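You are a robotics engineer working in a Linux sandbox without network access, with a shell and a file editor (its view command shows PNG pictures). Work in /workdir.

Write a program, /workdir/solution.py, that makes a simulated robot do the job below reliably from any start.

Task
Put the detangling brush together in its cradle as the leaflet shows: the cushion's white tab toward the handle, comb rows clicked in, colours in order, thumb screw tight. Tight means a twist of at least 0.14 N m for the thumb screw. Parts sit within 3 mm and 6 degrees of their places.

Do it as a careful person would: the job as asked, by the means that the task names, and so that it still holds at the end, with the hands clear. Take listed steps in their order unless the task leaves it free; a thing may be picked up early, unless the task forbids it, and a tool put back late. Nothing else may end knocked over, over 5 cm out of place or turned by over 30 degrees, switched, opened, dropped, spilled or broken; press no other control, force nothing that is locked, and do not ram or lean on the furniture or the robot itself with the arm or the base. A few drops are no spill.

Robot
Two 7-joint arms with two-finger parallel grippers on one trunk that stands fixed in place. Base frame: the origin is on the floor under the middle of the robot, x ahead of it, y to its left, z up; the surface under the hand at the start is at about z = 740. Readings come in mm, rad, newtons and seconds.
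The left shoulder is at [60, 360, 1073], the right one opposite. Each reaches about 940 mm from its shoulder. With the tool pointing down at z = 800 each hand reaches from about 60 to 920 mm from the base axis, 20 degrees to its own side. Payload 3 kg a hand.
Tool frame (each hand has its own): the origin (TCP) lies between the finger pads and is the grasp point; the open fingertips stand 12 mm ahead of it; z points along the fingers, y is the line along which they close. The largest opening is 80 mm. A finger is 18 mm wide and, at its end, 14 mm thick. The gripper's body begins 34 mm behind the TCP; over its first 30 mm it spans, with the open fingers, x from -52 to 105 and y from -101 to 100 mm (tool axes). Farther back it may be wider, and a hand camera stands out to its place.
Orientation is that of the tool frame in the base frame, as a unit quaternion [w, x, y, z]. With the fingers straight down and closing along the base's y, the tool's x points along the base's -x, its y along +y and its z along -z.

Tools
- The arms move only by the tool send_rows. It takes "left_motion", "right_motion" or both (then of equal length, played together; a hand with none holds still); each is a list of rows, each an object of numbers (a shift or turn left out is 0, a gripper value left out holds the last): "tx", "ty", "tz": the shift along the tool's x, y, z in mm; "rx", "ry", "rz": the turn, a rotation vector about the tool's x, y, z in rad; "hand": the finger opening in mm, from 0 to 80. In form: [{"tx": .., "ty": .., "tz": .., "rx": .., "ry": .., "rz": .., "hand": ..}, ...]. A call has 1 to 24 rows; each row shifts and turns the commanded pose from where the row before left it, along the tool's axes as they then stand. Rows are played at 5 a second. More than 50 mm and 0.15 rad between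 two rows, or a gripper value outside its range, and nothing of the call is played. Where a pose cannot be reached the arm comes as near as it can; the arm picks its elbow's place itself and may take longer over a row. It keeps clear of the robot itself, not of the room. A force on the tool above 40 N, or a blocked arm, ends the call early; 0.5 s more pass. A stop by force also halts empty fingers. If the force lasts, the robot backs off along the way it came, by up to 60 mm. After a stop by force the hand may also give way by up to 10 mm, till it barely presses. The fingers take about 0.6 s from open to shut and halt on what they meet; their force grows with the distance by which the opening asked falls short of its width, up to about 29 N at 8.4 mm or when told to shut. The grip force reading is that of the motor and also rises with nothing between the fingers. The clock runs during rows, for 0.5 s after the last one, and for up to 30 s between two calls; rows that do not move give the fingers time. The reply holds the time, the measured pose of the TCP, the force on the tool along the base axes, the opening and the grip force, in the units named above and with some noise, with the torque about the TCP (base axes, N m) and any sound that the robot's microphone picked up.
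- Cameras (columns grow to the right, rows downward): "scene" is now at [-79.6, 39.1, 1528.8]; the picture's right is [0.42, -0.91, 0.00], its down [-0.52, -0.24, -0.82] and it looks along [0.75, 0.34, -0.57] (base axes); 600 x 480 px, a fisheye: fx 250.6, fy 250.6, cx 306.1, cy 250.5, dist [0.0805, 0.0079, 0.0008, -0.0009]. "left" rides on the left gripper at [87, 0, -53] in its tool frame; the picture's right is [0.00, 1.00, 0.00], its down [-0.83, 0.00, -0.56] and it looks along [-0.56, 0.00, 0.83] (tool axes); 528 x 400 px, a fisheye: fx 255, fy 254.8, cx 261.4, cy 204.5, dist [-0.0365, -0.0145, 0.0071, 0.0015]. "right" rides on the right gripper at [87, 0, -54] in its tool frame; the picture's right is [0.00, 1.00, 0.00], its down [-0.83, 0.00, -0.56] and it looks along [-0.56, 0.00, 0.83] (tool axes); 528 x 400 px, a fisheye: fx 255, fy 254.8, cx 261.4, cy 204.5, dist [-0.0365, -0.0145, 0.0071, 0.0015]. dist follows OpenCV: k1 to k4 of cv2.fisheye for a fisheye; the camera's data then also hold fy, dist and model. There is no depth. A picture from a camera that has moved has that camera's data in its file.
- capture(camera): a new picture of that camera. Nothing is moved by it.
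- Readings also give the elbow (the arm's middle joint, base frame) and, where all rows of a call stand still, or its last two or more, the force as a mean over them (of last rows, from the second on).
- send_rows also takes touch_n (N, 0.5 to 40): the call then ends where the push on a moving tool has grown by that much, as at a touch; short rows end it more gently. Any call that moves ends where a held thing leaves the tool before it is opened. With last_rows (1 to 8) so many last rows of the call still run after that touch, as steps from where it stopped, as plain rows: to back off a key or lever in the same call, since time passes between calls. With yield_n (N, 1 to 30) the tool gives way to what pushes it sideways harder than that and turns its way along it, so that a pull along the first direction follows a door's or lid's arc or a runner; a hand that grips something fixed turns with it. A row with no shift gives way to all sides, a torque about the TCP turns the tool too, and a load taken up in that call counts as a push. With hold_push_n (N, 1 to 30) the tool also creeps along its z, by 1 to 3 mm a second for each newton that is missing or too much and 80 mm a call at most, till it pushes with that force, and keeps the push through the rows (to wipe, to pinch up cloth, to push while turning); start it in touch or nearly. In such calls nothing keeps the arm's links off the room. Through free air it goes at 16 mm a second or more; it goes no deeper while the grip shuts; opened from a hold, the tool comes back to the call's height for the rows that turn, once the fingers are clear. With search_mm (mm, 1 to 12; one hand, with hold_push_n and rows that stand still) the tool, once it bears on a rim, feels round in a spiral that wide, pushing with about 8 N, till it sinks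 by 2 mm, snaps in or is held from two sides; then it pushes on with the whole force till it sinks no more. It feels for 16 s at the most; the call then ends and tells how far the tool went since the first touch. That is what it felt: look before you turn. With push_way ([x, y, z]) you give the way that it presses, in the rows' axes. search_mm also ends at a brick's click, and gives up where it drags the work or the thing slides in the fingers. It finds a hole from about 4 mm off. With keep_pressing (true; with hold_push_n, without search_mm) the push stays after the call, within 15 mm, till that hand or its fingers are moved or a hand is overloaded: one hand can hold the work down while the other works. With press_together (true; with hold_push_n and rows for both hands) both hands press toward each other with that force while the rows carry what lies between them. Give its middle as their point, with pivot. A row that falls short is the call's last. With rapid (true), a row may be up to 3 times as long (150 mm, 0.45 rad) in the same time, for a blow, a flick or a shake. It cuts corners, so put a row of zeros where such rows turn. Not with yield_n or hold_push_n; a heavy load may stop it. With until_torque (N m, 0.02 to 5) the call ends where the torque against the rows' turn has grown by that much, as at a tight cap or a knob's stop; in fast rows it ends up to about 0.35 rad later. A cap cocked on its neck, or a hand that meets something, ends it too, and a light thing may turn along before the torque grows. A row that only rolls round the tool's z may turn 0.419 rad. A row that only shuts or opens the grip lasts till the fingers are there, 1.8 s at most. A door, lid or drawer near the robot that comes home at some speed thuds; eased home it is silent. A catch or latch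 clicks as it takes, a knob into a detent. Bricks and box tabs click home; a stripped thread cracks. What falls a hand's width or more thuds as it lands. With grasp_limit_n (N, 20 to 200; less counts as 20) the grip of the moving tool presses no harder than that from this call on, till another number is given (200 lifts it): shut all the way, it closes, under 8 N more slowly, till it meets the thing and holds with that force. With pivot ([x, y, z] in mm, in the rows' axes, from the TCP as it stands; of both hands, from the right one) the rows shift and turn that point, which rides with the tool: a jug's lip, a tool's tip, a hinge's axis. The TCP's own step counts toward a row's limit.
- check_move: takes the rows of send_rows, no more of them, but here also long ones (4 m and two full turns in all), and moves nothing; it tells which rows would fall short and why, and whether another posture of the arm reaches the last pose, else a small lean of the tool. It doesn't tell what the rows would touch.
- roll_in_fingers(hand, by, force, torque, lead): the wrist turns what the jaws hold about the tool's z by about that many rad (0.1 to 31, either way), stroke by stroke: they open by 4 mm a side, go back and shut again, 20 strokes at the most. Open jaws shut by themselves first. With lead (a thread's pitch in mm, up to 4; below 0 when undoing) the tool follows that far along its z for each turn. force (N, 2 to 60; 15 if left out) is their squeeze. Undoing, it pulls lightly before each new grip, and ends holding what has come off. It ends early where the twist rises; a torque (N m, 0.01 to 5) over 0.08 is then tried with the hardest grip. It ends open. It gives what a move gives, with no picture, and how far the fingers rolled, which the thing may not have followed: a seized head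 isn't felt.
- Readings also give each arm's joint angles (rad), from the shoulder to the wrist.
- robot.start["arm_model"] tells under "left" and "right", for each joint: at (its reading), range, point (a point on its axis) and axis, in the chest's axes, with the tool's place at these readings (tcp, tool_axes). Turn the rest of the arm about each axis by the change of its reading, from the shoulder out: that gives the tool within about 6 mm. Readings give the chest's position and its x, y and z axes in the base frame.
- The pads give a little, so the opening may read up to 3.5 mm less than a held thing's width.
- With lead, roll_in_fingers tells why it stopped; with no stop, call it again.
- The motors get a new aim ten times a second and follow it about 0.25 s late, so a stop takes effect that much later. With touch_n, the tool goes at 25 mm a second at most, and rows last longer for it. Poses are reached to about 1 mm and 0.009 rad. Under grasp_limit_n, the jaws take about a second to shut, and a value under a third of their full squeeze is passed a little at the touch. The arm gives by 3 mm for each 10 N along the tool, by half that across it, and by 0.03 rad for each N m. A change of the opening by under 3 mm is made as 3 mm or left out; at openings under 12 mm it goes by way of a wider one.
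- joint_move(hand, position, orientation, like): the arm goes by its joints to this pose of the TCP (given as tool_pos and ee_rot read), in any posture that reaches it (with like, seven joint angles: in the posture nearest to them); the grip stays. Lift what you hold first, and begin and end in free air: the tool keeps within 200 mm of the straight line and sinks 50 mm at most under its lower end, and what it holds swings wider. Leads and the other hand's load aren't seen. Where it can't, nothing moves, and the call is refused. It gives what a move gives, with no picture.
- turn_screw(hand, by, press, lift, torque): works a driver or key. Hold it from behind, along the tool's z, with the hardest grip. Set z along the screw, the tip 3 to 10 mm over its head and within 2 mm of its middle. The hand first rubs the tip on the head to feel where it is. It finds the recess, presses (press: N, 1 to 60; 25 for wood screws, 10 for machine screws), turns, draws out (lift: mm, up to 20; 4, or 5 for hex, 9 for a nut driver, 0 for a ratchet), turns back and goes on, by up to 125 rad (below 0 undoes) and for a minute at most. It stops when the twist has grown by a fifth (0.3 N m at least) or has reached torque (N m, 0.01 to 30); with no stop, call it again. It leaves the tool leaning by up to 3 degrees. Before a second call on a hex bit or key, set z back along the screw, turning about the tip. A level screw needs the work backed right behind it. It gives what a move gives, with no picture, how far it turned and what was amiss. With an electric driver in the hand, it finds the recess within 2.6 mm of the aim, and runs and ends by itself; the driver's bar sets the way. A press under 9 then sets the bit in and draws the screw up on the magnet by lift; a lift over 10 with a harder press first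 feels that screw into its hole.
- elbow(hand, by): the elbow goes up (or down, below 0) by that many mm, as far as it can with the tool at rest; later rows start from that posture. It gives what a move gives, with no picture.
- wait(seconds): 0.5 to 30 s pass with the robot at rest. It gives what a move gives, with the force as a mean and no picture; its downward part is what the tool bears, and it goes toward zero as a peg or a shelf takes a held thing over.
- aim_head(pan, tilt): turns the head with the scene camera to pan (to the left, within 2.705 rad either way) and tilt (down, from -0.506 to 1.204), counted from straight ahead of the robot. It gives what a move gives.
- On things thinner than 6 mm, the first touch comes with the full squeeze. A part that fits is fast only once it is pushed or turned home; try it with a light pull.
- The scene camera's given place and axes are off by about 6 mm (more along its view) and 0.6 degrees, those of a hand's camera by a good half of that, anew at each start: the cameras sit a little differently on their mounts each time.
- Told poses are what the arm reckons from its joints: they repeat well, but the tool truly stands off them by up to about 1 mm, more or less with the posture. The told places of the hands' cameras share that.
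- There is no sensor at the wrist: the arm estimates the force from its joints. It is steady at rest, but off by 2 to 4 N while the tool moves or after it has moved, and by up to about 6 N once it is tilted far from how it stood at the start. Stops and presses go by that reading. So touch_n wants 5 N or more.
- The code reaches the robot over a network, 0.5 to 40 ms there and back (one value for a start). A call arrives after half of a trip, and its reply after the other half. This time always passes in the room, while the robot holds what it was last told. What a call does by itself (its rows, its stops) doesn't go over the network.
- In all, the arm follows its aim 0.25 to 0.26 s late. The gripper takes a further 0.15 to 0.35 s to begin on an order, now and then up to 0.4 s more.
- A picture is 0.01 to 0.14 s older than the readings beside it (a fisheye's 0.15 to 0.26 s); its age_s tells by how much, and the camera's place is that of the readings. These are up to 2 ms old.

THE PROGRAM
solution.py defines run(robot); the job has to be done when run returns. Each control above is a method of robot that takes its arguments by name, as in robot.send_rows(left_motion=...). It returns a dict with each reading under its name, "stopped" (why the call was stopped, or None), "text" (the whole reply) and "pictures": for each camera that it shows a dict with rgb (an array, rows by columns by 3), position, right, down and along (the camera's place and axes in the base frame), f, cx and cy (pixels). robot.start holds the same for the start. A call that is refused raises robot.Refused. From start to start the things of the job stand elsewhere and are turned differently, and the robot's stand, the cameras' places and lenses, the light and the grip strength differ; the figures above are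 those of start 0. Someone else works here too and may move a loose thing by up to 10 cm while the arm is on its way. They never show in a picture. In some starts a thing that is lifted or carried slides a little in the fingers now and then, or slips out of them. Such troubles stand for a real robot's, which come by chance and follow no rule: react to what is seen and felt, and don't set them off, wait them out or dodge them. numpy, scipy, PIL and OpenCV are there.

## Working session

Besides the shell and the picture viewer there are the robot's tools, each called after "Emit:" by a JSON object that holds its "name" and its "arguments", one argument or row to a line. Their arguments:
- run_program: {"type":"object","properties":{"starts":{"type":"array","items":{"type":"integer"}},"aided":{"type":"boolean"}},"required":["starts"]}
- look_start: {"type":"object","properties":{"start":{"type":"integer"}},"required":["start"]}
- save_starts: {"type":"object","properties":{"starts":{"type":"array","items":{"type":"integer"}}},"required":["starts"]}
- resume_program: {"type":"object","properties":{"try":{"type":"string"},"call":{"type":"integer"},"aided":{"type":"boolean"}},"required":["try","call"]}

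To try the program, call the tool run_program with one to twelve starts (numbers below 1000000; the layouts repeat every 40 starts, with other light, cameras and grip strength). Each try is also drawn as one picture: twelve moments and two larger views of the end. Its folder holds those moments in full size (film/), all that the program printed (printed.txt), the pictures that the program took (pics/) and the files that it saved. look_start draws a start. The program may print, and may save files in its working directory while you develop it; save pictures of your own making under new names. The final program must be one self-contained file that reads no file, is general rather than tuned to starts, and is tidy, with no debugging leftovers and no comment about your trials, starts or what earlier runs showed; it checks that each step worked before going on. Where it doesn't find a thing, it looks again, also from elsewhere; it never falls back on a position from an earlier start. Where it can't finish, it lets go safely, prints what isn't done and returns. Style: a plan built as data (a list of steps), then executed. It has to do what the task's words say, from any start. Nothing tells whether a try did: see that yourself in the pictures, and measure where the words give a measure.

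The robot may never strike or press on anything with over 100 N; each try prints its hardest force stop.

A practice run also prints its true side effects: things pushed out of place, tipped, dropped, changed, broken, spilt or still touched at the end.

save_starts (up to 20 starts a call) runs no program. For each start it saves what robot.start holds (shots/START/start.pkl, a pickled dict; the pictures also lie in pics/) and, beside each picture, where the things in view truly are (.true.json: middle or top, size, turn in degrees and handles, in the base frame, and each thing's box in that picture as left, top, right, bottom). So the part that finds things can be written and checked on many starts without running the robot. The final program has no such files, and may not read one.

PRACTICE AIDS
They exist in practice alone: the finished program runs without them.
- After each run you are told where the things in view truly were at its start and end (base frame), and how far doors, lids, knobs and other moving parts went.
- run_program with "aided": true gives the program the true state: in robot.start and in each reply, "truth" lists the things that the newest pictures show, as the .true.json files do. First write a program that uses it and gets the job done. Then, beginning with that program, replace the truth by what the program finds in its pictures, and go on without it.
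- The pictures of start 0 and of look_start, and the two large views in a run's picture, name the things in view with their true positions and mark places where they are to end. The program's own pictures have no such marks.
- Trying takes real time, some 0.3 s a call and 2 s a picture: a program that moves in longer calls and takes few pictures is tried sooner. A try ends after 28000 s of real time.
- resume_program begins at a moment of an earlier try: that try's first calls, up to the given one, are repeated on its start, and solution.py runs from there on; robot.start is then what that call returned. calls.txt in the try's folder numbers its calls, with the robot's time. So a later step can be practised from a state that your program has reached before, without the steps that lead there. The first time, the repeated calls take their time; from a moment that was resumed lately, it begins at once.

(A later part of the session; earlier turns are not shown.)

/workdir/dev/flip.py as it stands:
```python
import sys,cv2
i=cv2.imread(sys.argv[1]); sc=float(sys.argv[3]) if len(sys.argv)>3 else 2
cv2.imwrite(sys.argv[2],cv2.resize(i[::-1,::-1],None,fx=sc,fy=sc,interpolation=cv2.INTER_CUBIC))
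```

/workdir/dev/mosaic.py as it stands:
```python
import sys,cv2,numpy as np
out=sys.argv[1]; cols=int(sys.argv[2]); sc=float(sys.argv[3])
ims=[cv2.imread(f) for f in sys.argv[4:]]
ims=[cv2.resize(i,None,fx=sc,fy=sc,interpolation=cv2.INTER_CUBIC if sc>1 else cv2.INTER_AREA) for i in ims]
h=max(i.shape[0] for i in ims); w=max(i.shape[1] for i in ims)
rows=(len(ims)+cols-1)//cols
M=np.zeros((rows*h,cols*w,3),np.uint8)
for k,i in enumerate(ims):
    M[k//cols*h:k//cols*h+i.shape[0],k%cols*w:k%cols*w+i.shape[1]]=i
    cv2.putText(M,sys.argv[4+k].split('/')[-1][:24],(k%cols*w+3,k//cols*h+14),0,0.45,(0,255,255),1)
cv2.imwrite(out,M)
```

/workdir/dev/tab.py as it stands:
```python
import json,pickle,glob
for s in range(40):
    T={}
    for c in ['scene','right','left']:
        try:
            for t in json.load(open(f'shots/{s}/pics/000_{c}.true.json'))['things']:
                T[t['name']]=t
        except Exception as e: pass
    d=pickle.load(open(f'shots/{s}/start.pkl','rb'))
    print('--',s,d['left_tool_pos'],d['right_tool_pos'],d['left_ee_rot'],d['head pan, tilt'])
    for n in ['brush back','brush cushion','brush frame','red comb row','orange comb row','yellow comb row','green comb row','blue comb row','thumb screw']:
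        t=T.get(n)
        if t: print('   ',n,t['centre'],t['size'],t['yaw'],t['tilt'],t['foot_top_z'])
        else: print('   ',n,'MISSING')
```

View /workdir/pics/m.png

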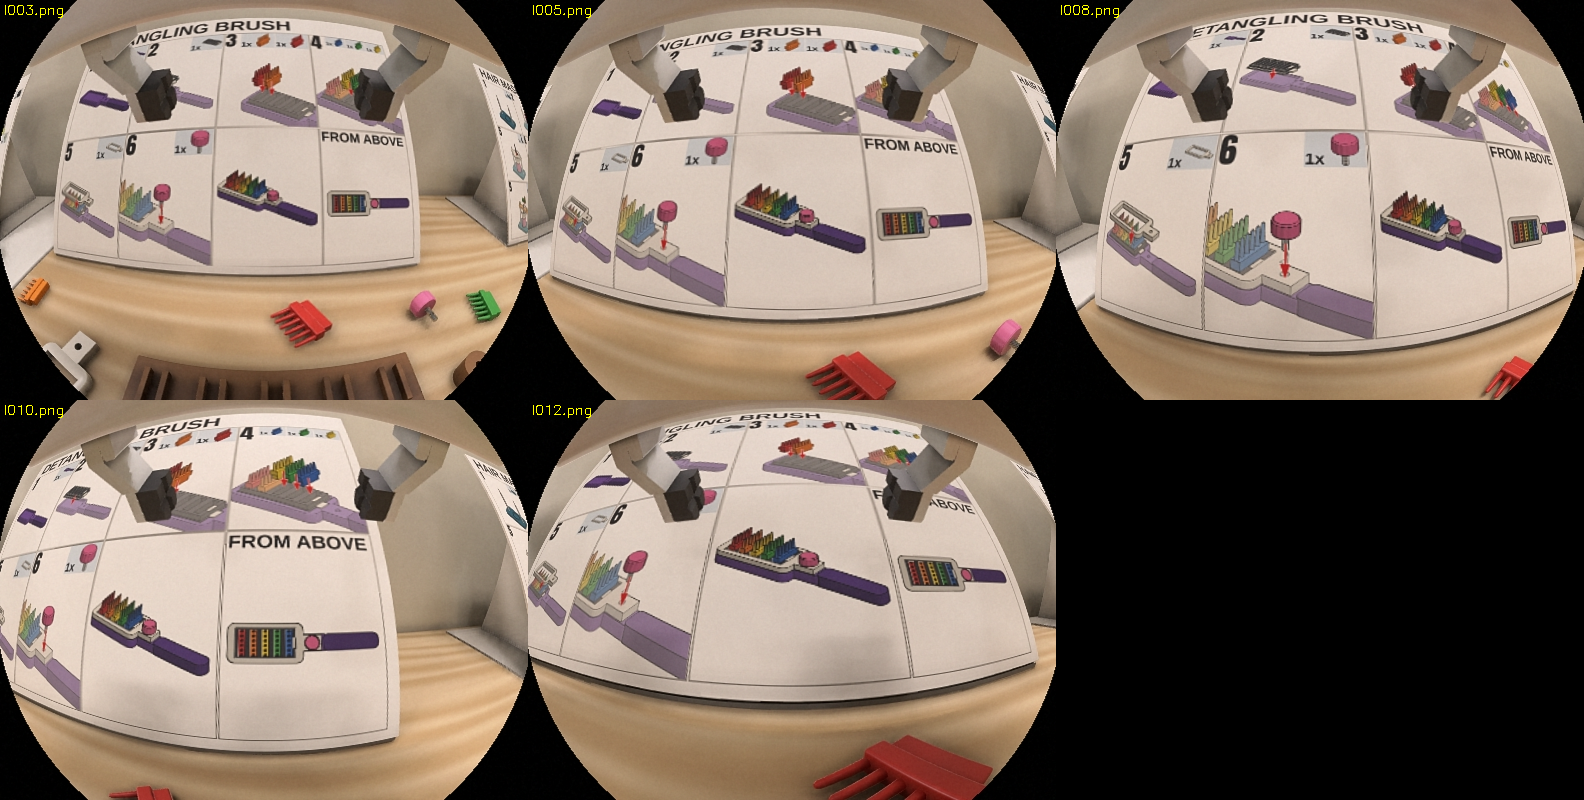

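```bash
cd /workdir; P=runs/004_start0/pics; for n in 015 017 019 021 024 026 028 030; do python3 dev/flip.py $P/${n}_right.png pics/l$n.png 1; done; python3 dev/mosaic.py pics/m.png 2 1.6 pics/l015.png pics/l017.png pics/l019.png pics/l021.png;  python3 dev/mosaic.py pics/m2.png 2 1.6 pics/l024.png pics/l026.png pics/l028.png pics/l030.png
```

```text
(no output)
```

View /workdir/pics/m.png

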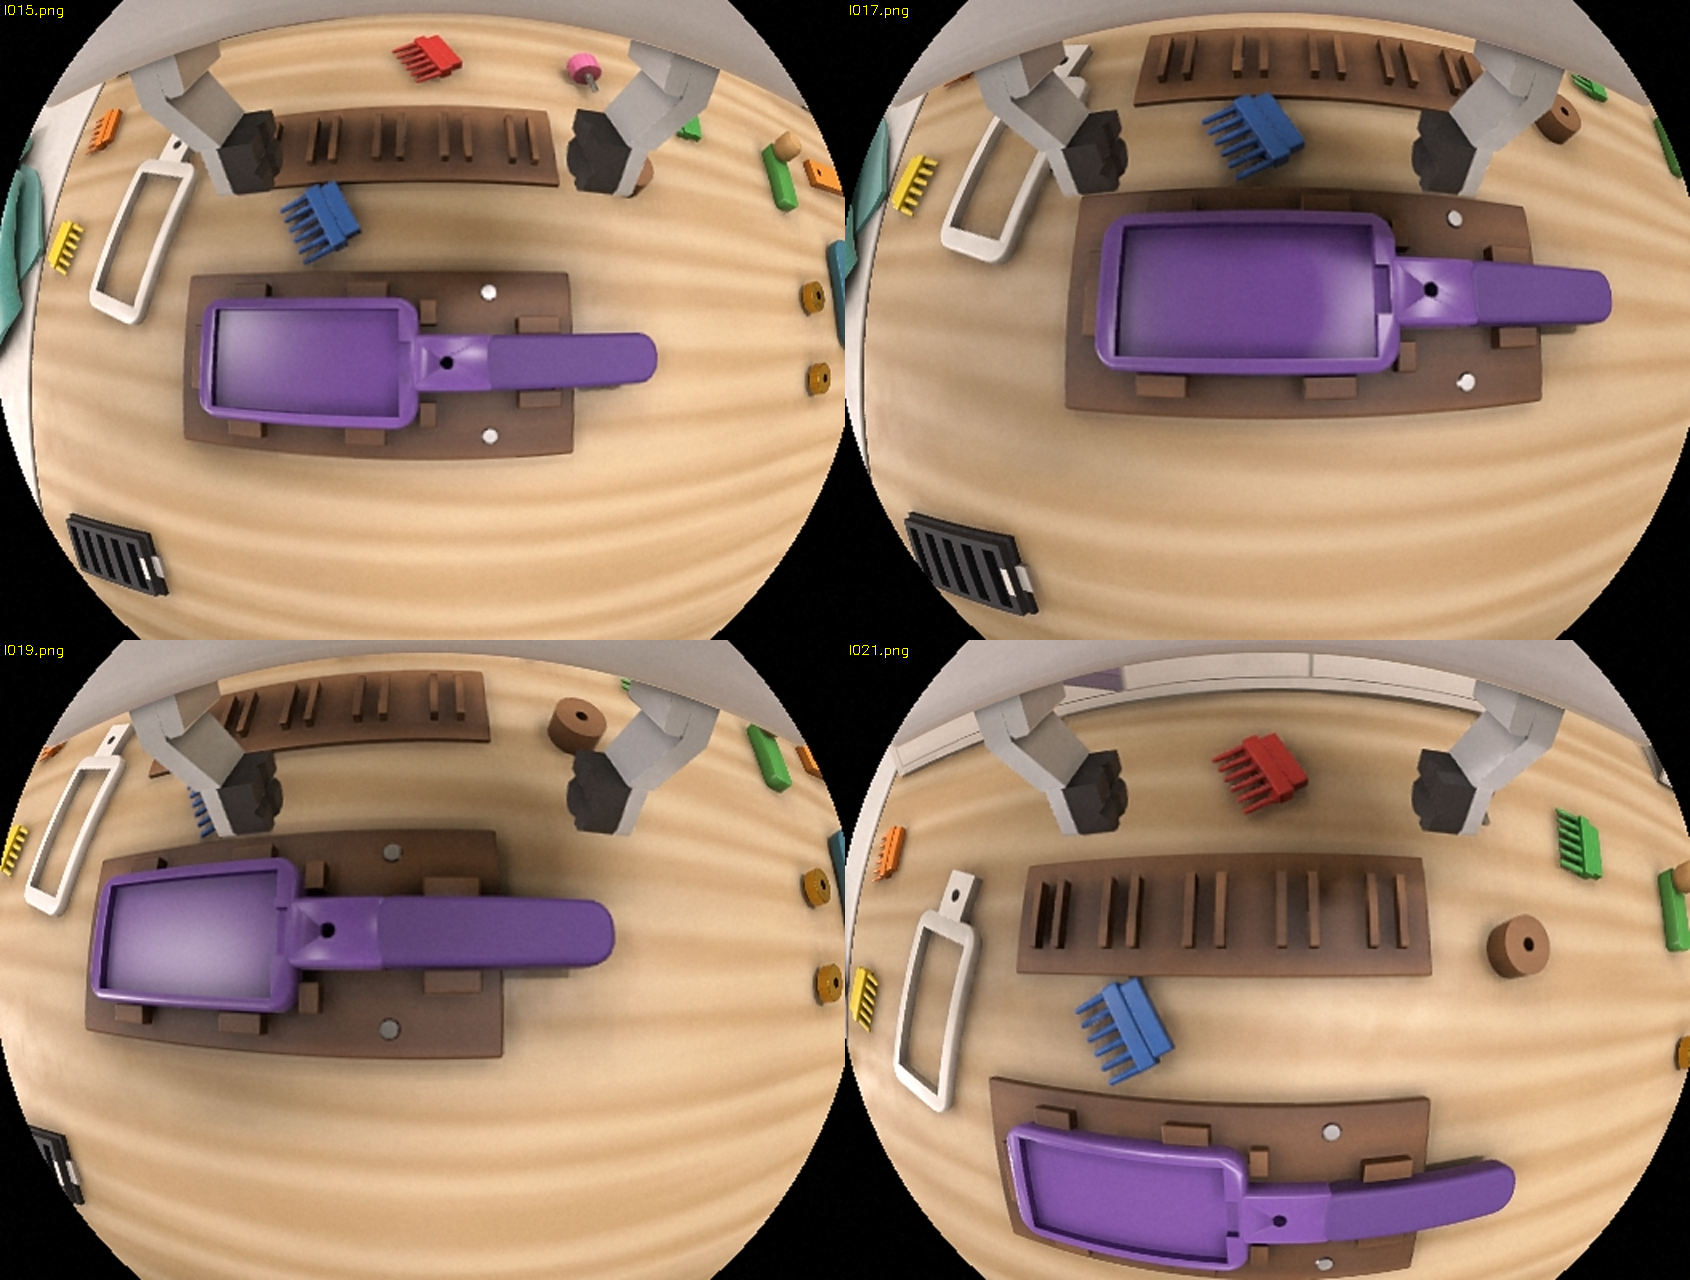

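View /workdir/pics/m2.png

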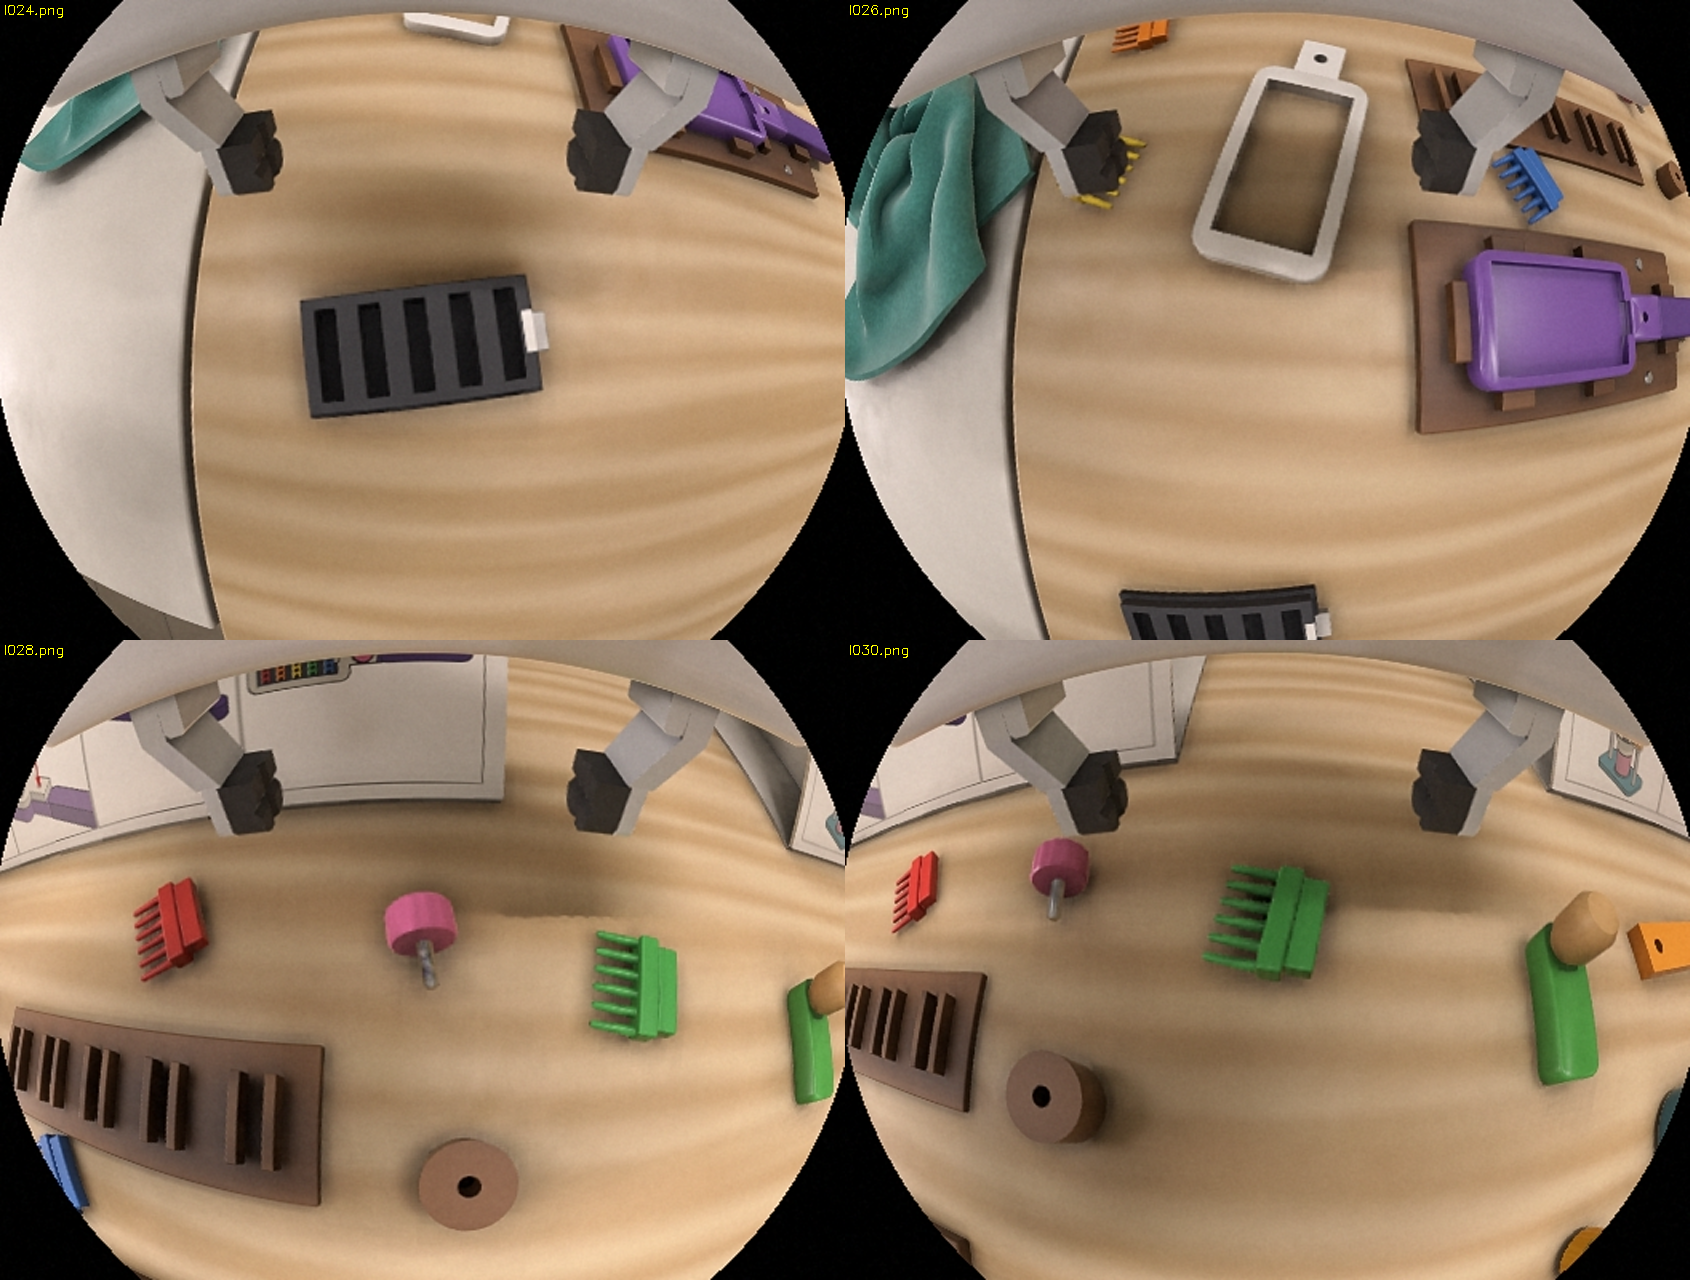

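```bash
cd /workdir; cat > dev/base0.py <<'E'
import numpy as np, pickle
from scipy.spatial.transform import Rotation as Rot

def qR(q): return Rot.from_quat([q[1],q[2],q[3],q[0]]).as_matrix()
def Rz(a): return Rot.from_euler('z',a,degrees=True).as_matrix()
def Ry(a): return Rot.from_euler('y',a,degrees=True).as_matrix()
def Rx(a): return Rot.from_euler('x',a,degrees=True).as_matrix()
DOWN=np.diag([-1.,1,-1])
class R:
    def __init__(s,robot): s.r=robot; s.last=robot.start; s.log=[]
    def pose(s,h): return np.array(s.last[h+'_tool_pos']),qR(s.last[h+'_ee_rot'])
    def go(s,h,p,Rm,hand=None,step=45,hold=0,**kw):
        p0,R0=s.pose(h); p=np.array(p,float)
        rv=Rot.from_matrix(R0.T@Rm).as_rotvec()
        n=int(max(1,np.ceil(np.linalg.norm(p-p0)/step),np.ceil(np.linalg.norm(rv)/0.14)))
        rows=[];Rc=R0
        for i in range(n):
            d=Rc.T@(p-p0)/n
            r=dict(tx=d[0],ty=d[1],tz=d[2],rx=rv[0]/n,ry=rv[1]/n,rz=rv[2]/n)
            if hand is not None: r['hand']=hand
            rows.append({k:float(v) for k,v in r.items()}); Rc=Rc@Rot.from_rotvec(rv/n).as_matrix()
        rows+=[{'tx':0.}]*hold
        for i in range(0,len(rows),24):
            s.last=s.r.send_rows(**{h+'_motion':rows[i:i+24]},**kw)
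            if s.last['stopped']: break
        q,Rq=s.pose(h)
        print(h,p.round(1),s.last[h+'_tool_pos'],'rerr %.2f'%np.degrees(Rot.from_matrix(Rq.T@Rm).magnitude()),s.last[h+'_contact_force'],s.last[h+'_opening'],s.last['stopped'],s.last['time_s'])
    def cap(s,c,tag=''):
        d=s.r.capture(camera=c); p=d['pictures'][c]
        s.log.append(dict(tag=tag,cam=c,pic=p,truth=d.get('truth'),read={k:v for k,v in s.last.items() if k not in('pictures','truth','arm_model')}))
    def save(s): pickle.dump(s.log,open('log.pkl','wb'))
E
cat dev/base0.py > solution.py; cat >> solution.py <<'E'
def run(robot):
    r=R(robot)
    # left camera looks at right gripper
    r.go('right',[520,-120,950],DOWN,hand=40,hold=2)
    RL=Rx(-60)@Rz(90)@DOWN
    r.go('left',[520,200,1000],RL,hand=80)
    r.go('left',[520,90,1010],RL,hand=80,hold=2); r.cap('left')
    r.go('left',[520,40,990],RL,hand=80,hold=2); r.cap('left')
    r.go('left',[520,90,1010],RL,hand=80,hold=2)
    for yaw in (45,90,-45,-90):
        r.go('right',[520,-120,950],Rz(yaw)@DOWN,hand=40,hold=2); r.cap('left')
    r.go('right',[520,-120,950],DOWN,hand=40,hold=2)
    r.go('left',[500,330,1050],DOWN)
    for t in (0,20,30,40,45,50,55,60,70,0,-15,-20,-25,-30,-35,-40,-50):
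        Rm=Rz(-90)@DOWN@Ry(t)
        print('tilt',t,'camera x axis',Rm[:,0].round(2))
        h=15+max(0,(52*np.sin(np.radians(t))-34*np.cos(np.radians(t))) if Rm[2,0]>0 else 0,105*abs(Rm[2,0])-34*np.cos(np.radians(t)) if Rm[2,0]<0 else 0)+abs(t)*0.5+10
        r.go('right',[430,-150,740+h+20],Rm,hand=40,hold=2)
        r.go('right',[430,-150,740],Rm,step=4,touch_n=6)
        r.last=robot.wait(seconds=0.5)
        print('   RESULT',t,r.last['right_tool_pos'],r.last['right_contact_force'],r.last['right_ft_torque'])
        r.go('right',[430,-150,860],Rm)
    r.save()
E
```

```text
(no output)
```

Emit:
{"name": "run_program", "arguments": {
  "starts": [0]
}}

```text
start 0: the program ran to its end; ended at 157 s after 85 calls; force stops 4, the hardest at 40 N; side effects: none; picture: runs/005_start0/film.png
truly, at the start (base frame, mm): brush cushion middle [453.0, 118.0, 746.0], turned -83.0 degrees; brush frame middle [675.0, 88.0, 744.0], turned -16.0 degrees; red comb row middle [778.0, -87.0, 744.0], turned -62.0 degrees; orange comb row middle [764.0, 174.0, 744.0], turned -84.0 degrees; yellow comb row middle [664.0, 177.0, 744.0], turned 69.0 degrees; green comb row middle [755.0, -263.0, 744.0], turned -103.0 degrees; blue comb row middle [663.0, -33.0, 744.0], turned -61.0 degrees; thumb screw middle [767.0, -190.0, 751.0], turned -171.0 degrees; hair towel middle [702.0, 339.0, 761.0], its own corners [[778.0, 415.0, 743.0], [710.0, 358.0, 743.0], [563.0, 393.0, 778.0], [666.0, 216.0, 746.0]], 28% lying open; brush back middle [591.0, -88.0, 755.0], turned -90.0 degrees; thumb nut middle [566.0, -372.0, 747.0], turned -90.0 degrees; thumb nut middle [626.0, -372.0, 747.0], turned -90.0 degrees; crank middle [723.0, -364.0, 759.0], turned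 -5.0 degrees
truly, at the end (base frame, mm): brush cushion middle [453.0, 118.0, 746.0], turned -83.0 degrees; brush frame middle [675.0, 88.0, 744.0], turned -16.0 degrees; red comb row middle [778.0, -87.0, 744.0], turned -62.0 degrees; yellow comb row middle [664.0, 177.0, 744.0], turned 69.0 degrees; green comb row middle [755.0, -263.0, 744.0], turned -103.0 degrees; blue comb row middle [663.0, -33.0, 744.0], turned -61.0 degrees; thumb screw middle [767.0, -190.0, 751.0], turned -171.0 degrees; brush back middle [591.0, -88.0, 755.0], turned -90.0 degrees; thumb nut middle [566.0, -372.0, 747.0], turned -90.0 degrees; thumb nut middle [626.0, -372.0, 747.0], turned -90.0 degrees; hair towel middle [702.0, 339.0, 761.0], its own corners [[778.0, 415.0, 743.0], [710.0, 358.0, 743.0], [563.0, 393.0, 778.0], [666.0, 216.0, 746.0]], 28% lying open; crank middle [723.0, -364.0, 759.0], turned -5.0 degrees; mill stand middle [631.0, -502.0, 810.0], turned -90.0 degrees; mini blender base middle [739.0, 547.0, 782.0], turned -90.0 degrees
ol changed by as much as was asked; the commanded pose now lies on the row's line, as far along as the tool got 122.0
   RESULT -25 [430.6, -149.8, 755.0] [-0.1, 0.5, 1.5] [-0.07, 0.07, 0.15]
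right [ 430. -150.  860.] [429.9, -150.3, 860.0] rerr 0.28 [0.5, 0.4, 1.7] 40.0 None 124.2
tilt -30 camera x axis [-0.    0.87 -0.5 ]
right [ 430.  -150.   823.1] [430.7, -150.2, 823.1] rerr 0.11 [-0.1, -0.9, 0.3] 40.0 None 125.3
right [ 430. -150.  740.] [429.9, -149.6, 755.2] rerr 0.15 [0.6, 0.0, 1.9] 40.0 stopped in row 19 (right hand): the force on the tool changed by as much as was asked; the commanded pose now lies on the row's line, as far along as the tool got 129.8
   RESULT -30 [430.0, -149.7, 755.2] [0.8, -0.2, 0.9] [-0.1, 0.24, 0.0]
right [ 430. -150.  860.] [430.2, -149.9, 860.2] rerr 0.28 [-0.7, -1.0, -0.4] 40.0 None 131.9
tilt -35 camera x axis [-0.    0.82 -0.57]
right [ 430.  -150.   834.9] [430.2, -150.4, 834.8] rerr 0.65 [-0.2, -0.5, 0.3] 40.0 None 133.0
right [ 430. -150.  740.] [430.0, -149.3, 755.2] rerr 0.17 [0.7, 0.1, 1.5] 40.0 stopped in row 22 (right hand): the force on the tool changed by as much as was asked; the commanded pose now lies on the row's line, as far along as the tool got 138.0
   RESULT -35 [430.0, -149.3, 755.2] [0.6, 0.1, 1.3] [0.01, 0.1, 0.02]
right [ 430. -150.  860.] [429.7, -151.1, 860.2] rerr 0.70 [-0.1, -0.2, -0.9] 40.0 None 140.1
tilt -40 camera x axis [-0.    0.77 -0.64]
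right [ 430.  -150.   846.4] [430.5, -149.9, 846.0] rerr 0.47 [0.1, -0.1, 0.1] 40.0 None 141.2
right [ 430. -150.  740.] [430.4, -149.9, 763.6] rerr 0.33 [-0.7, -0.1, 1.5] 40.0 stopped in row 23 (right hand): the force on the tool changed by as much as was asked; the commanded pose now lies on the row's line, as far along as the tool got 146.4
   RESULT -40 [430.4, -149.9, 763.7] [-0.8, 0.1, 1.2] [0.03, -0.06, 0.03]
right [ 430. -150.  860.] [429.9, -150.0, 860.0] rerr 0.36 [0.0, 0.5, -0.2] 40.0 None 148.5
tilt -50 camera x axis [-0.    0.64 -0.77]
right [ 430.  -150.   868.6] [429.6, -150.2, 868.7] rerr 0.43 [0.2, -0.5, 0.3] 40.0 None 149.9
right [ 430. -150.  740.] [429.7, -149.8, 780.9] rerr 0.54 [0.3, -0.3, 0.3] 40.0 stopped in row 24 (right hand): the force on the tool changed by as much as was asked; the commanded pose now lies on the row's line, as far along as the tool got 155.3
   RESULT -50 [429.7, -149.7, 781.0] [0.2, -0.3, 0.5] [-0.02, 0.08, 0.01]
right [ 430. -150.  860.] [430.5, -150.3, 860.0] rerr 0.25 [-0.4, -0.6, 0.1] 40.0 None 157.2
```

```bash
cd /workdir; cut -c1-230 runs/005_start0/printed.txt | sed 's/the force on the tool changed.*//' | head -70; grep RESULT runs/005_start0/printed.txt; ls runs/005_start0/pics; python3 dev/mosaic.py pics/m.png 3 1 $(ls runs/005_start0/pics/*left.png | tail -6)
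```

```text
right [ 520. -120.  950.] [520.5, -120.1, 949.5] rerr 0.11 [0.3, -0.2, -0.1] 40.0 None 1.7
left [ 520.  200. 1000.] [520.4, 200.1, 1000.6] rerr 0.26 [2.5, -0.7, -1.7] 80.0 None 5.1
left [ 520.   90. 1010.] [519.3, 89.8, 1009.3] rerr 0.40 [2.7, 1.2, -1.6] 80.0 None 6.6
left [520.  40. 990.] [519.7, 40.1, 990.2] rerr 0.28 [3.3, -1.3, -2.9] 80.0 None 8.0
left [ 520.   90. 1010.] [520.5, 90.1, 1010.3] rerr 0.52 [2.1, -0.5, -1.9] 80.0 None 9.3
right [ 520. -120.  950.] [519.4, -120.5, 950.2] rerr 0.16 [-0.1, -0.6, 0.0] 40.0 None 11.4
right [ 520. -120.  950.] [520.1, -119.7, 950.4] rerr 0.26 [-0.2, -0.9, 0.2] 40.0 None 13.6
right [ 520. -120.  950.] [520.3, -120.0, 950.6] rerr 0.43 [-0.6, -1.1, 0.0] 40.0 None 18.0
right [ 520. -120.  950.] [520.1, -119.5, 950.0] rerr 0.34 [0.3, -0.4, 0.5] 40.0 None 20.1
right [ 520. -120.  950.] [520.2, -119.7, 949.9] rerr 0.16 [0.3, -0.2, 0.5] 40.0 None 23.5
left [ 500.  330. 1050.] [500.9, 330.6, 1049.3] rerr 0.49 [-0.3, -0.4, -1.2] 80.0 None 26.6
tilt 0 camera x axis [-0.  1.  0.]
right [ 430. -150.  785.] [429.4, -150.3, 785.0] rerr 0.26 [-0.5, -1.1, 0.8] 40.0 None 29.9
right [ 430. -150.  740.] [429.7, -149.6, 752.1] rerr 0.23 [-0.2, 0.4, 0.3] 40.0 stopped in row 11 (right hand): 
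   RESULT 0 [429.6, -149.4, 752.1] [-0.3, 0.6, 0.4] [-0.07, -0.04, 0.04]
right [ 430. -150.  860.] [430.5, -149.7, 860.1] rerr 0.51 [0.4, -0.2, 0.1] 40.0 None 35.1
tilt 20 camera x axis [-0.    0.94  0.34]
right [ 430. -150.  795.] [429.7, -150.3, 795.0] rerr 0.58 [0.9, 0.9, 0.7] 40.0 None 36.6
right [ 430. -150.  740.] [430.1, -149.1, 754.7] rerr 0.28 [0.0, -0.6, -0.8] 40.0 stopped in row 12 (right hand): the force on the tool passed its limit at 40 N (the readings are from after the stop); the commanded pose is now the
   RESULT 20 [430.0, -149.2, 754.8] [0.2, -0.6, -0.6] [0.12, 0.01, 0.05]
right [ 430. -150.  860.] [429.1, -149.9, 860.1] rerr 0.33 [0.5, -0.1, -0.3] 40.0 None 42.0
tilt 30 camera x axis [-0.    0.87  0.5 ]
right [ 430. -150.  800.] [431.2, -149.9, 799.7] rerr 0.47 [-0.2, -0.6, -0.3] 40.0 None 43.3
right [ 430. -150.  740.] [430.4, -150.0, 755.3] rerr 0.23 [-1.7, -1.0, 0.4] 40.0 stopped in row 13 (right hand): 
   RESULT 30 [430.4, -150.0, 755.3] [-1.3, -1.0, 0.8] [0.07, -0.13, -0.01]
right [ 430. -150.  860.] [429.3, -150.7, 859.7] rerr 0.28 [-1.4, -0.1, 0.4] 40.0 None 48.8
tilt 40 camera x axis [-0.    0.77  0.64]
right [ 430.  -150.   812.4] [430.0, -149.9, 812.9] rerr 0.13 [0.4, -0.4, 0.0] 40.0 None 50.1
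right [ 430. -150.  740.] [429.6, -150.8, 755.0] rerr 0.08 [-0.8, -1.9, 2.4] 40.0 stopped in row 17 (right hand): 
   RESULT 40 [429.6, -150.5, 755.0] [-0.5, -0.6, 0.9] [0.11, -0.04, 0.12]
right [ 430. -150.  860.] [429.7, -150.3, 859.8] rerr 0.20 [0.1, -0.3, 0.3] 40.0 None 56.2
tilt 45 camera x axis [-0.    0.71  0.71]
right [ 430.  -150.   820.2] [430.3, -149.8, 820.4] rerr 0.45 [1.4, 0.5, -0.3] 40.0 None 57.4
right [ 430. -150.  740.] [430.7, -150.0, 755.1] rerr 0.37 [-0.6, -0.5, 1.1] 40.0 stopped in row 19 (right hand): 
   RESULT 45 [430.5, -149.8, 755.1] [-0.6, -0.1, 0.6] [-0.01, -0.13, -0.03]
right [ 430. -150.  860.] [429.6, -150.7, 859.7] rerr 0.17 [-0.6, -1.6, -0.1] 40.0 None 63.9
tilt 50 camera x axis [-0.    0.64  0.77]
right [ 430. -150.  828.] [430.9, -149.2, 827.9] rerr 0.32 [0.3, -0.6, -0.3] 40.0 None 65.0
right [ 430. -150.  740.] [430.7, -149.6, 754.8] rerr 0.28 [0.2, -0.8, 0.9] 40.0 stopped in row 20 (right hand): 
   RESULT 50 [430.5, -149.5, 754.8] [0.2, -0.9, 1.0] [0.11, 0.01, 0.09]
right [ 430. -150.  860.] [429.5, -150.6, 859.7] rerr 0.27 [-0.3, -0.7, 1.2] 40.0 None 71.9
tilt 55 camera x axis [-0.    0.57  0.82]
right [ 430.  -150.   835.6] [430.4, -149.5, 835.9] rerr 0.20 [-0.7, -0.3, 1.3] 40.0 None 73.0
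right [ 430. -150.  740.] [430.6, -149.7, 756.4] rerr 0.32 [-1.4, -0.4, 0.7] 40.0 stopped in row 22 (right hand): 
   RESULT 55 [430.6, -149.7, 756.5] [-1.2, -0.2, 1.9] [-0.03, -0.09, -0.02]
right [ 430. -150.  860.] [429.1, -150.7, 860.6] rerr 0.18 [-0.7, -0.7, 0.1] 40.0 None 80.0
tilt 60 camera x axis [-0.    0.5   0.87]
right [ 430. -150.  843.] [430.9, -149.5, 842.8] rerr 0.26 [-0.1, -1.1, 1.6] 40.0 None 81.1
right [ 430. -150.  740.] [430.9, -149.3, 762.6] rerr 0.41 [-1.8, -0.8, 2.4] 40.0 stopped in row 22 (right hand): 
   RESULT 60 [430.9, -149.3, 762.7] [-1.2, -0.9, 1.1] [0.14, -0.01, 0.02]
right [ 430. -150.  860.] [429.5, -150.0, 860.2] rerr 0.44 [-1.0, 0.9, 0.5] 40.0 None 88.2
tilt 70 camera x axis [-0.    0.34  0.94]
right [ 430.  -150.   857.2] [430.8, -150.3, 857.1] rerr 0.13 [-0.3, 0.4, 1.0] 40.0 None 89.6
right [ 430. -150.  740.] [430.8, -150.5, 772.9] rerr 0.28 [-1.0, 1.0, 1.8] 40.0 stopped in row 23 (right hand): 
   RESULT 70 [430.8, -150.5, 772.9] [-1.1, 0.6, 1.8] [-0.02, 0.04, -0.1]
right [ 430. -150.  860.] [429.4, -150.6, 860.0] rerr 0.41 [-1.1, -0.4, 0.4] 40.0 None 96.7
tilt 0 camera x axis [-0.  1.  0.]
right [ 430. -150.  785.] [430.5, -148.5, 785.2] rerr 0.77 [0.4, 1.1, 0.6] 40.0 None 99.4
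right [ 430. -150.  740.] [429.7, -150.1, 752.5] rerr 0.23 [-0.4, -0.1, 0.0] 40.0 stopped in row 11 (right hand): the force on the tool passed its limit at 40 N (the readings are from after the stop); the commanded pose is now the
   RESULT 0 [429.8, -150.1, 752.7] [-0.5, -0.1, 0.1] [-0.02, -0.05, 0.13]
right [ 430. -150.  860.] [430.4, -149.8, 859.2] rerr 0.16 [0.1, 0.5, -0.4] 40.0 None 104.1
tilt -15 camera x axis [-0.    0.97 -0.26]
right [ 430.  -150.   792.5] [430.5, -150.4, 793.4] rerr 0.39 [0.2, -0.6, 0.1] 40.0 None 105.5
right [ 430. -150.  740.] [430.7, -150.0, 754.4] rerr 0.26 [0.9, -0.4, 0.4] 40.0 stopped in row 12 (right hand): the force on the tool passed its limit at 40 N (the readings are from after the stop); the commanded pose is now the 
   RESULT -15 [430.7, -150.1, 754.4] [0.8, -0.3, 0.4] [0.0, 0.27, 0.05]
right [ 430. -150.  860.] [430.2, -150.0, 859.5] rerr 0.31 [0.0, 0.9, -0.7] 40.0 None 110.5
tilt -20 camera x axis [-0.    0.94 -0.34]
right [ 430. -150.  799.] [429.9, -150.6, 799.6] rerr 0.53 [0.0, -0.3, 1.7] 40.0 None 111.8
right [ 430. -150.  740.] [430.2, -150.5, 754.9] rerr 0.18 [0.4, -1.0, 2.7] 40.0 stopped in row 13 (right hand): the force on the tool passed its limit at 40 N (the readings are from after the stop); the commanded pose is now the 
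   RESULT -20 [430.2, -150.5, 755.0] [0.7, -0.4, 1.2] [-0.04, 0.14, 0.07]
   RESULT 0 [429.6, -149.4, 752.1] [-0.3, 0.6, 0.4] [-0.07, -0.04, 0.04]
   RESULT 20 [430.0, -149.2, 754.8] [0.2, -0.6, -0.6] [0.12, 0.01, 0.05]
   RESULT 30 [430.4, -150.0, 755.3] [-1.3, -1.0, 0.8] [0.07, -0.13, -0.01]
   RESULT 40 [429.6, -150.5, 755.0] [-0.5, -0.6, 0.9] [0.11, -0.04, 0.12]
   RESULT 45 [430.5, -149.8, 755.1] [-0.6, -0.1, 0.6] [-0.01, -0.13, -0.03]
   RESULT 50 [430.5, -149.5, 754.8] [0.2, -0.9, 1.0] [0.11, 0.01, 0.09]
   RESULT 55 [430.6, -149.7, 756.5] [-1.2, -0.2, 1.9] [-0.03, -0.09, -0.02]
   RESULT 60 [430.9, -149.3, 762.7] [-1.2, -0.9, 1.1] [0.14, -0.01, 0.02]
   RESULT 70 [430.8, -150.5, 772.9] [-1.1, 0.6, 1.8] [-0.02, 0.04, -0.1]
   RESULT 0 [429.8, -150.1, 752.7] [-0.5, -0.1, 0.1] [-0.02, -0.05, 0.13]
   RESULT -15 [430.7, -150.1, 754.4] [0.8, -0.3, 0.4] [0.0, 0.27, 0.05]
   RESULT -20 [430.2, -150.5, 755.0] [0.7, -0.4, 1.2] [-0.04, 0.14, 0.07]
   RESULT -25 [430.6, -149.8, 755.0] [-0.1, 0.5, 1.5] [-0.07, 0.07, 0.15]
   RESULT -30 [430.0, -149.7, 755.2] [0.8, -0.2, 0.9] [-0.1, 0.24, 0.0]
   RESULT -35 [430.0, -149.3, 755.2] [0.6, 0.1, 1.3] [0.01, 0.1, 0.02]
   RESULT -40 [430.4, -149.9, 763.7] [-0.8, 0.1, 1.2] [0.03, -0.06, 0.03]
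   RESULT -50 [429.7, -149.7, 781.0] [0.2, -0.3, 0.5] [-0.02, 0.08, 0.01]
000_left.json
000_left.png
000_right.json
000_right.png
000_scene.json
000_scene.png
005_left.json
005_left.png
007_left.json
007_left.png
011_left.json
011_left.png
013_left.json
013_left.png
016_left.json
016_left.png
018_left.json
018_left.png
```

View /workdir/pics/m.png

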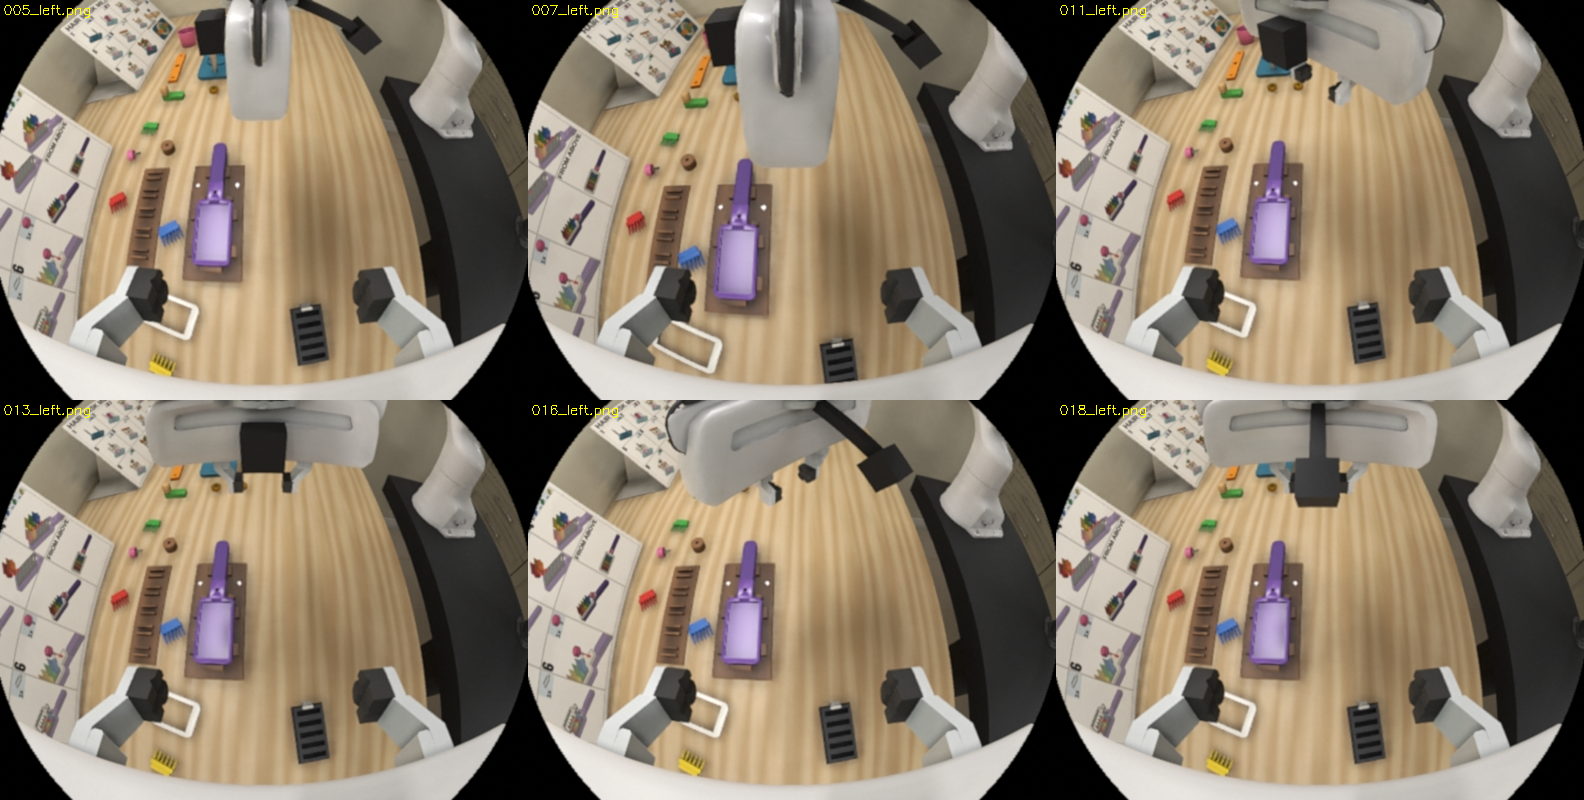

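```bash
cd /workdir
cat dev/base0.py > solution.py; cat >> solution.py <<'E'
def run(robot):
    r=R(robot)
    r.go('left',[500,420,1050],DOWN)
    def look(tag,T,d,yaw,tilt):
        Rm=Rz(yaw)@DOWN@Ry(tilt)
        a=np.radians(30)
        tool_pt=np.array([87,0,-54])+d*np.array([-np.sin(a),0,np.cos(a)])
        p=np.array(T)-Rm@tool_pt
        if p[2]<800: p=p+Rm@np.array([np.sin(a),0,-np.cos(a)])*(800-p[2])/(Rm@np.array([np.sin(a),0,-np.cos(a)]))[2]
        r.go('right',p,Rm,hand=80,hold=2); r.cap('right',tag)
    for yaw,tilt in [(0,0),(0,25),(0,-20),(-60,0),(-90,20),(-90,-20),(-150,0),(-180,-10),(-90,0),(60,0),(90,-20),(90,20)]:
        look('back',[591,-40,760],125,yaw,tilt)
    for yaw,tilt in [(90,0),(0,20),(0,-20),(-90,-20),(-180,10)]:
        look('cushion',[453,118,750],105,yaw,tilt)
    for yaw,tilt in [(-90,0),(0,0),(0,-20),(70,-10)]:
        look('frame',[675,88,748],120,yaw,tilt)
    for yaw,tilt in [(0,0),(-90,-10),(90,-15)]:
        look('rack',[715,-90,748],120,yaw,tilt)
    for yaw,tilt in [(80,0),(80,-25),(0,10),(0,-25),(-90,0),(-90,-25)]:
        look('small',[750,-225,748],100,yaw,tilt)
    r.save()
E
```

```text
(no output)
```

Emit:
{"name": "run_program", "arguments": {
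  "starts": [0],
  "aided": true
}}

```text
start 0: the program ran to its end; ended at 72 s after 62 calls; force stops 0; side effects: none; picture: runs/006_start0/film.png
truly, at the start (base frame, mm): brush cushion middle [453.0, 118.0, 746.0], turned -83.0 degrees; brush frame middle [675.0, 88.0, 744.0], turned -16.0 degrees; red comb row middle [778.0, -87.0, 744.0], turned -62.0 degrees; orange comb row middle [764.0, 174.0, 744.0], turned -84.0 degrees; yellow comb row middle [664.0, 177.0, 744.0], turned 69.0 degrees; green comb row middle [755.0, -263.0, 744.0], turned -103.0 degrees; blue comb row middle [663.0, -33.0, 744.0], turned -61.0 degrees; thumb screw middle [767.0, -190.0, 751.0], turned -171.0 degrees; hair towel middle [702.0, 339.0, 761.0], its own corners [[778.0, 415.0, 743.0], [710.0, 358.0, 743.0], [563.0, 393.0, 778.0], [666.0, 216.0, 746.0]], 28% lying open; brush back middle [591.0, -88.0, 755.0], turned -90.0 degrees; thumb nut middle [566.0, -372.0, 747.0], turned -90.0 degrees; thumb nut middle [626.0, -372.0, 747.0], turned -90.0 degrees; crank middle [723.0, -364.0, 759.0], turned -5.0 degrees
truly, at the end (base frame, mm): brush cushion middle [453.0, 118.0, 746.0], turned -83.0 degrees; brush frame middle [675.0, 88.0, 744.0], turned -16.0 degrees; red comb row middle [778.0, -87.0, 744.0], turned -62.0 degrees; orange comb row middle [764.0, 174.0, 744.0], turned -84.0 degrees; yellow comb row middle [664.0, 177.0, 744.0], turned 69.0 degrees; green comb row middle [755.0, -263.0, 744.0], turned -103.0 degrees; blue comb row middle [663.0, -33.0, 744.0], turned -61.0 degrees; thumb screw middle [767.0, -190.0, 751.0], turned -171.0 degrees; crank middle [723.0, -364.0, 759.0], turned -5.0 degrees; thumb nut middle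 [626.0, -372.0, 747.0], turned -90.0 degrees; brush back middle [591.0, -88.0, 755.0], turned -90.0 degrees; thumb nut middle [566.0, -372.0, 747.0], turned -90.0 degrees; bridge bar middle [746.0, -502.0, 745.0], turned -87.0 degrees; leaflet middle [932.0, -12.0, 873.0], turned -90.0 degrees; mill stand middle [631.0, -502.0, 810.0], turned -90.0 degrees; hair towel middle [702.0, 339.0, 761.0], its own corners [[778.0, 415.0, 743.0], [710.0, 358.0, 743.0], [563.0, 393.0, 778.0], [666.0, 216.0, 746.0]], 28% lying open
[0.6, -0.4, 0.4] 80.0 None 8.2
right [603.2 -61.2 814.3] [603.0, -61.3, 814.4] rerr 0.49 [0.4, 0.3, -0.1] 80.0 None 10.8
right [591.  -81.6 802.6] [591.7, -81.7, 802.3] rerr 0.23 [-1.4, -0.2, 0.0] 80.0 None 12.7
right [591.  -44.5 819.4] [590.4, -44.0, 819.8] rerr 0.39 [-0.9, -0.6, -0.2] 80.0 None 14.7
right [569.8 -52.2 814.3] [576.8, -51.3, 817.0] rerr 24.34 [0.4, 0.7, 0.1] 80.0 None 16.8
right [576.3 -40.  817.7] [577.6, -52.4, 816.9] rerr 53.38 [0.1, 0.6, -0.1] 80.0 None 17.6
right [591.  -64.5 814.3] [590.9, -64.1, 814.3] rerr 0.34 [0.4, -0.2, 0.6] 80.0 None 19.5
right [603.2 -18.8 814.3] [602.5, -19.1, 814.0] rerr 0.11 [-0.2, 0.4, 0.6] 80.0 None 24.3
right [591.  -35.5 819.4] [591.1, -35.1, 820.2] rerr 0.34 [0.7, -0.7, -0.3] 80.0 None 26.3
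right [591.    1.6 802.6] [590.8, 0.7, 801.9] rerr 0.16 [1.0, -0.3, 0.0] 80.0 None 28.4
right [453. 145. 800.] [453.0, 144.7, 800.1] rerr 0.20 [-0.5, -0.2, -0.6] 80.0 None 30.4
right [493.3 118.  800. ] [493.0, 118.6, 800.0] rerr 0.43 [-1.6, -0.4, 0.1] 80.0 None 33.8
right [468.6 118.  800. ] [468.7, 117.6, 799.9] rerr 0.47 [-0.2, -0.5, 0.6] 80.0 None 35.9
right [453.  102.4 800. ] [453.0, 102.6, 800.0] rerr 0.23 [0.5, -0.6, 1.1] 80.0 None 39.3
right [419.8 118.  800. ] [447.2, 103.7, 800.1] rerr 79.16 [-0.6, 1.4, -0.2] 80.0 None 40.5
right [675.   62.2 800. ] [675.9, 62.9, 800.0] rerr 0.23 [0.2, 0.2, 0.1] 80.0 None 42.7
right [700.8  88.  800. ] [700.2, 87.4, 799.9] rerr 0.41 [-1.2, -0.8, -1.1] 80.0 None 46.0
right [683.3  88.  804.1] [683.6, 87.7, 804.0] rerr 0.38 [0.0, 0.3, 0.2] 80.0 None 47.6
right [681.1 104.8 801.9] [680.7, 105.2, 802.2] rerr 0.31 [0.6, -0.6, -0.2] 80.0 None 50.4
right [740.8 -90.  800. ] [741.4, -90.0, 800.2] rerr 0.32 [-0.1, -0.2, -0.1] 80.0 None 53.1
right [ 715.  -107.9  801.9] [714.6, -107.8, 801.6] rerr 0.21 [0.9, -0.4, 0.5] 80.0 None 56.5
right [715.  -76.8 803.2] [714.6, -102.0, 801.9] rerr 145.44 [-0.8, 0.3, 0.3] 80.0 None 58.8
right [ 754.5 -199.6  800. ] [715.3, -102.7, 801.8] rerr 155.24 [0.3, 0.3, -0.3] 80.0 None 59.5
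right [ 751.7 -215.1  800. ] [715.4, -102.4, 801.4] rerr 155.09 [0.3, 0.2, -0.4] 80.0 None 60.3
right [ 782.5 -225.   800. ] [783.1, -224.9, 800.7] rerr 0.23 [-1.3, -0.2, -0.3] 80.0 None 64.5
right [ 760. -225.  800.] [759.6, -224.8, 800.5] rerr 0.29 [-0.2, -0.1, -0.2] 80.0 None 66.4
right [ 750.  -250.8  800. ] [749.7, -250.4, 799.1] rerr 0.00 [0.8, -0.5, 0.7] 80.0 None 69.8
right [ 750. -235.  800.] [750.3, -235.0, 800.3] rerr 0.33 [0.2, 0.1, -0.9] 80.0 None 71.6
```

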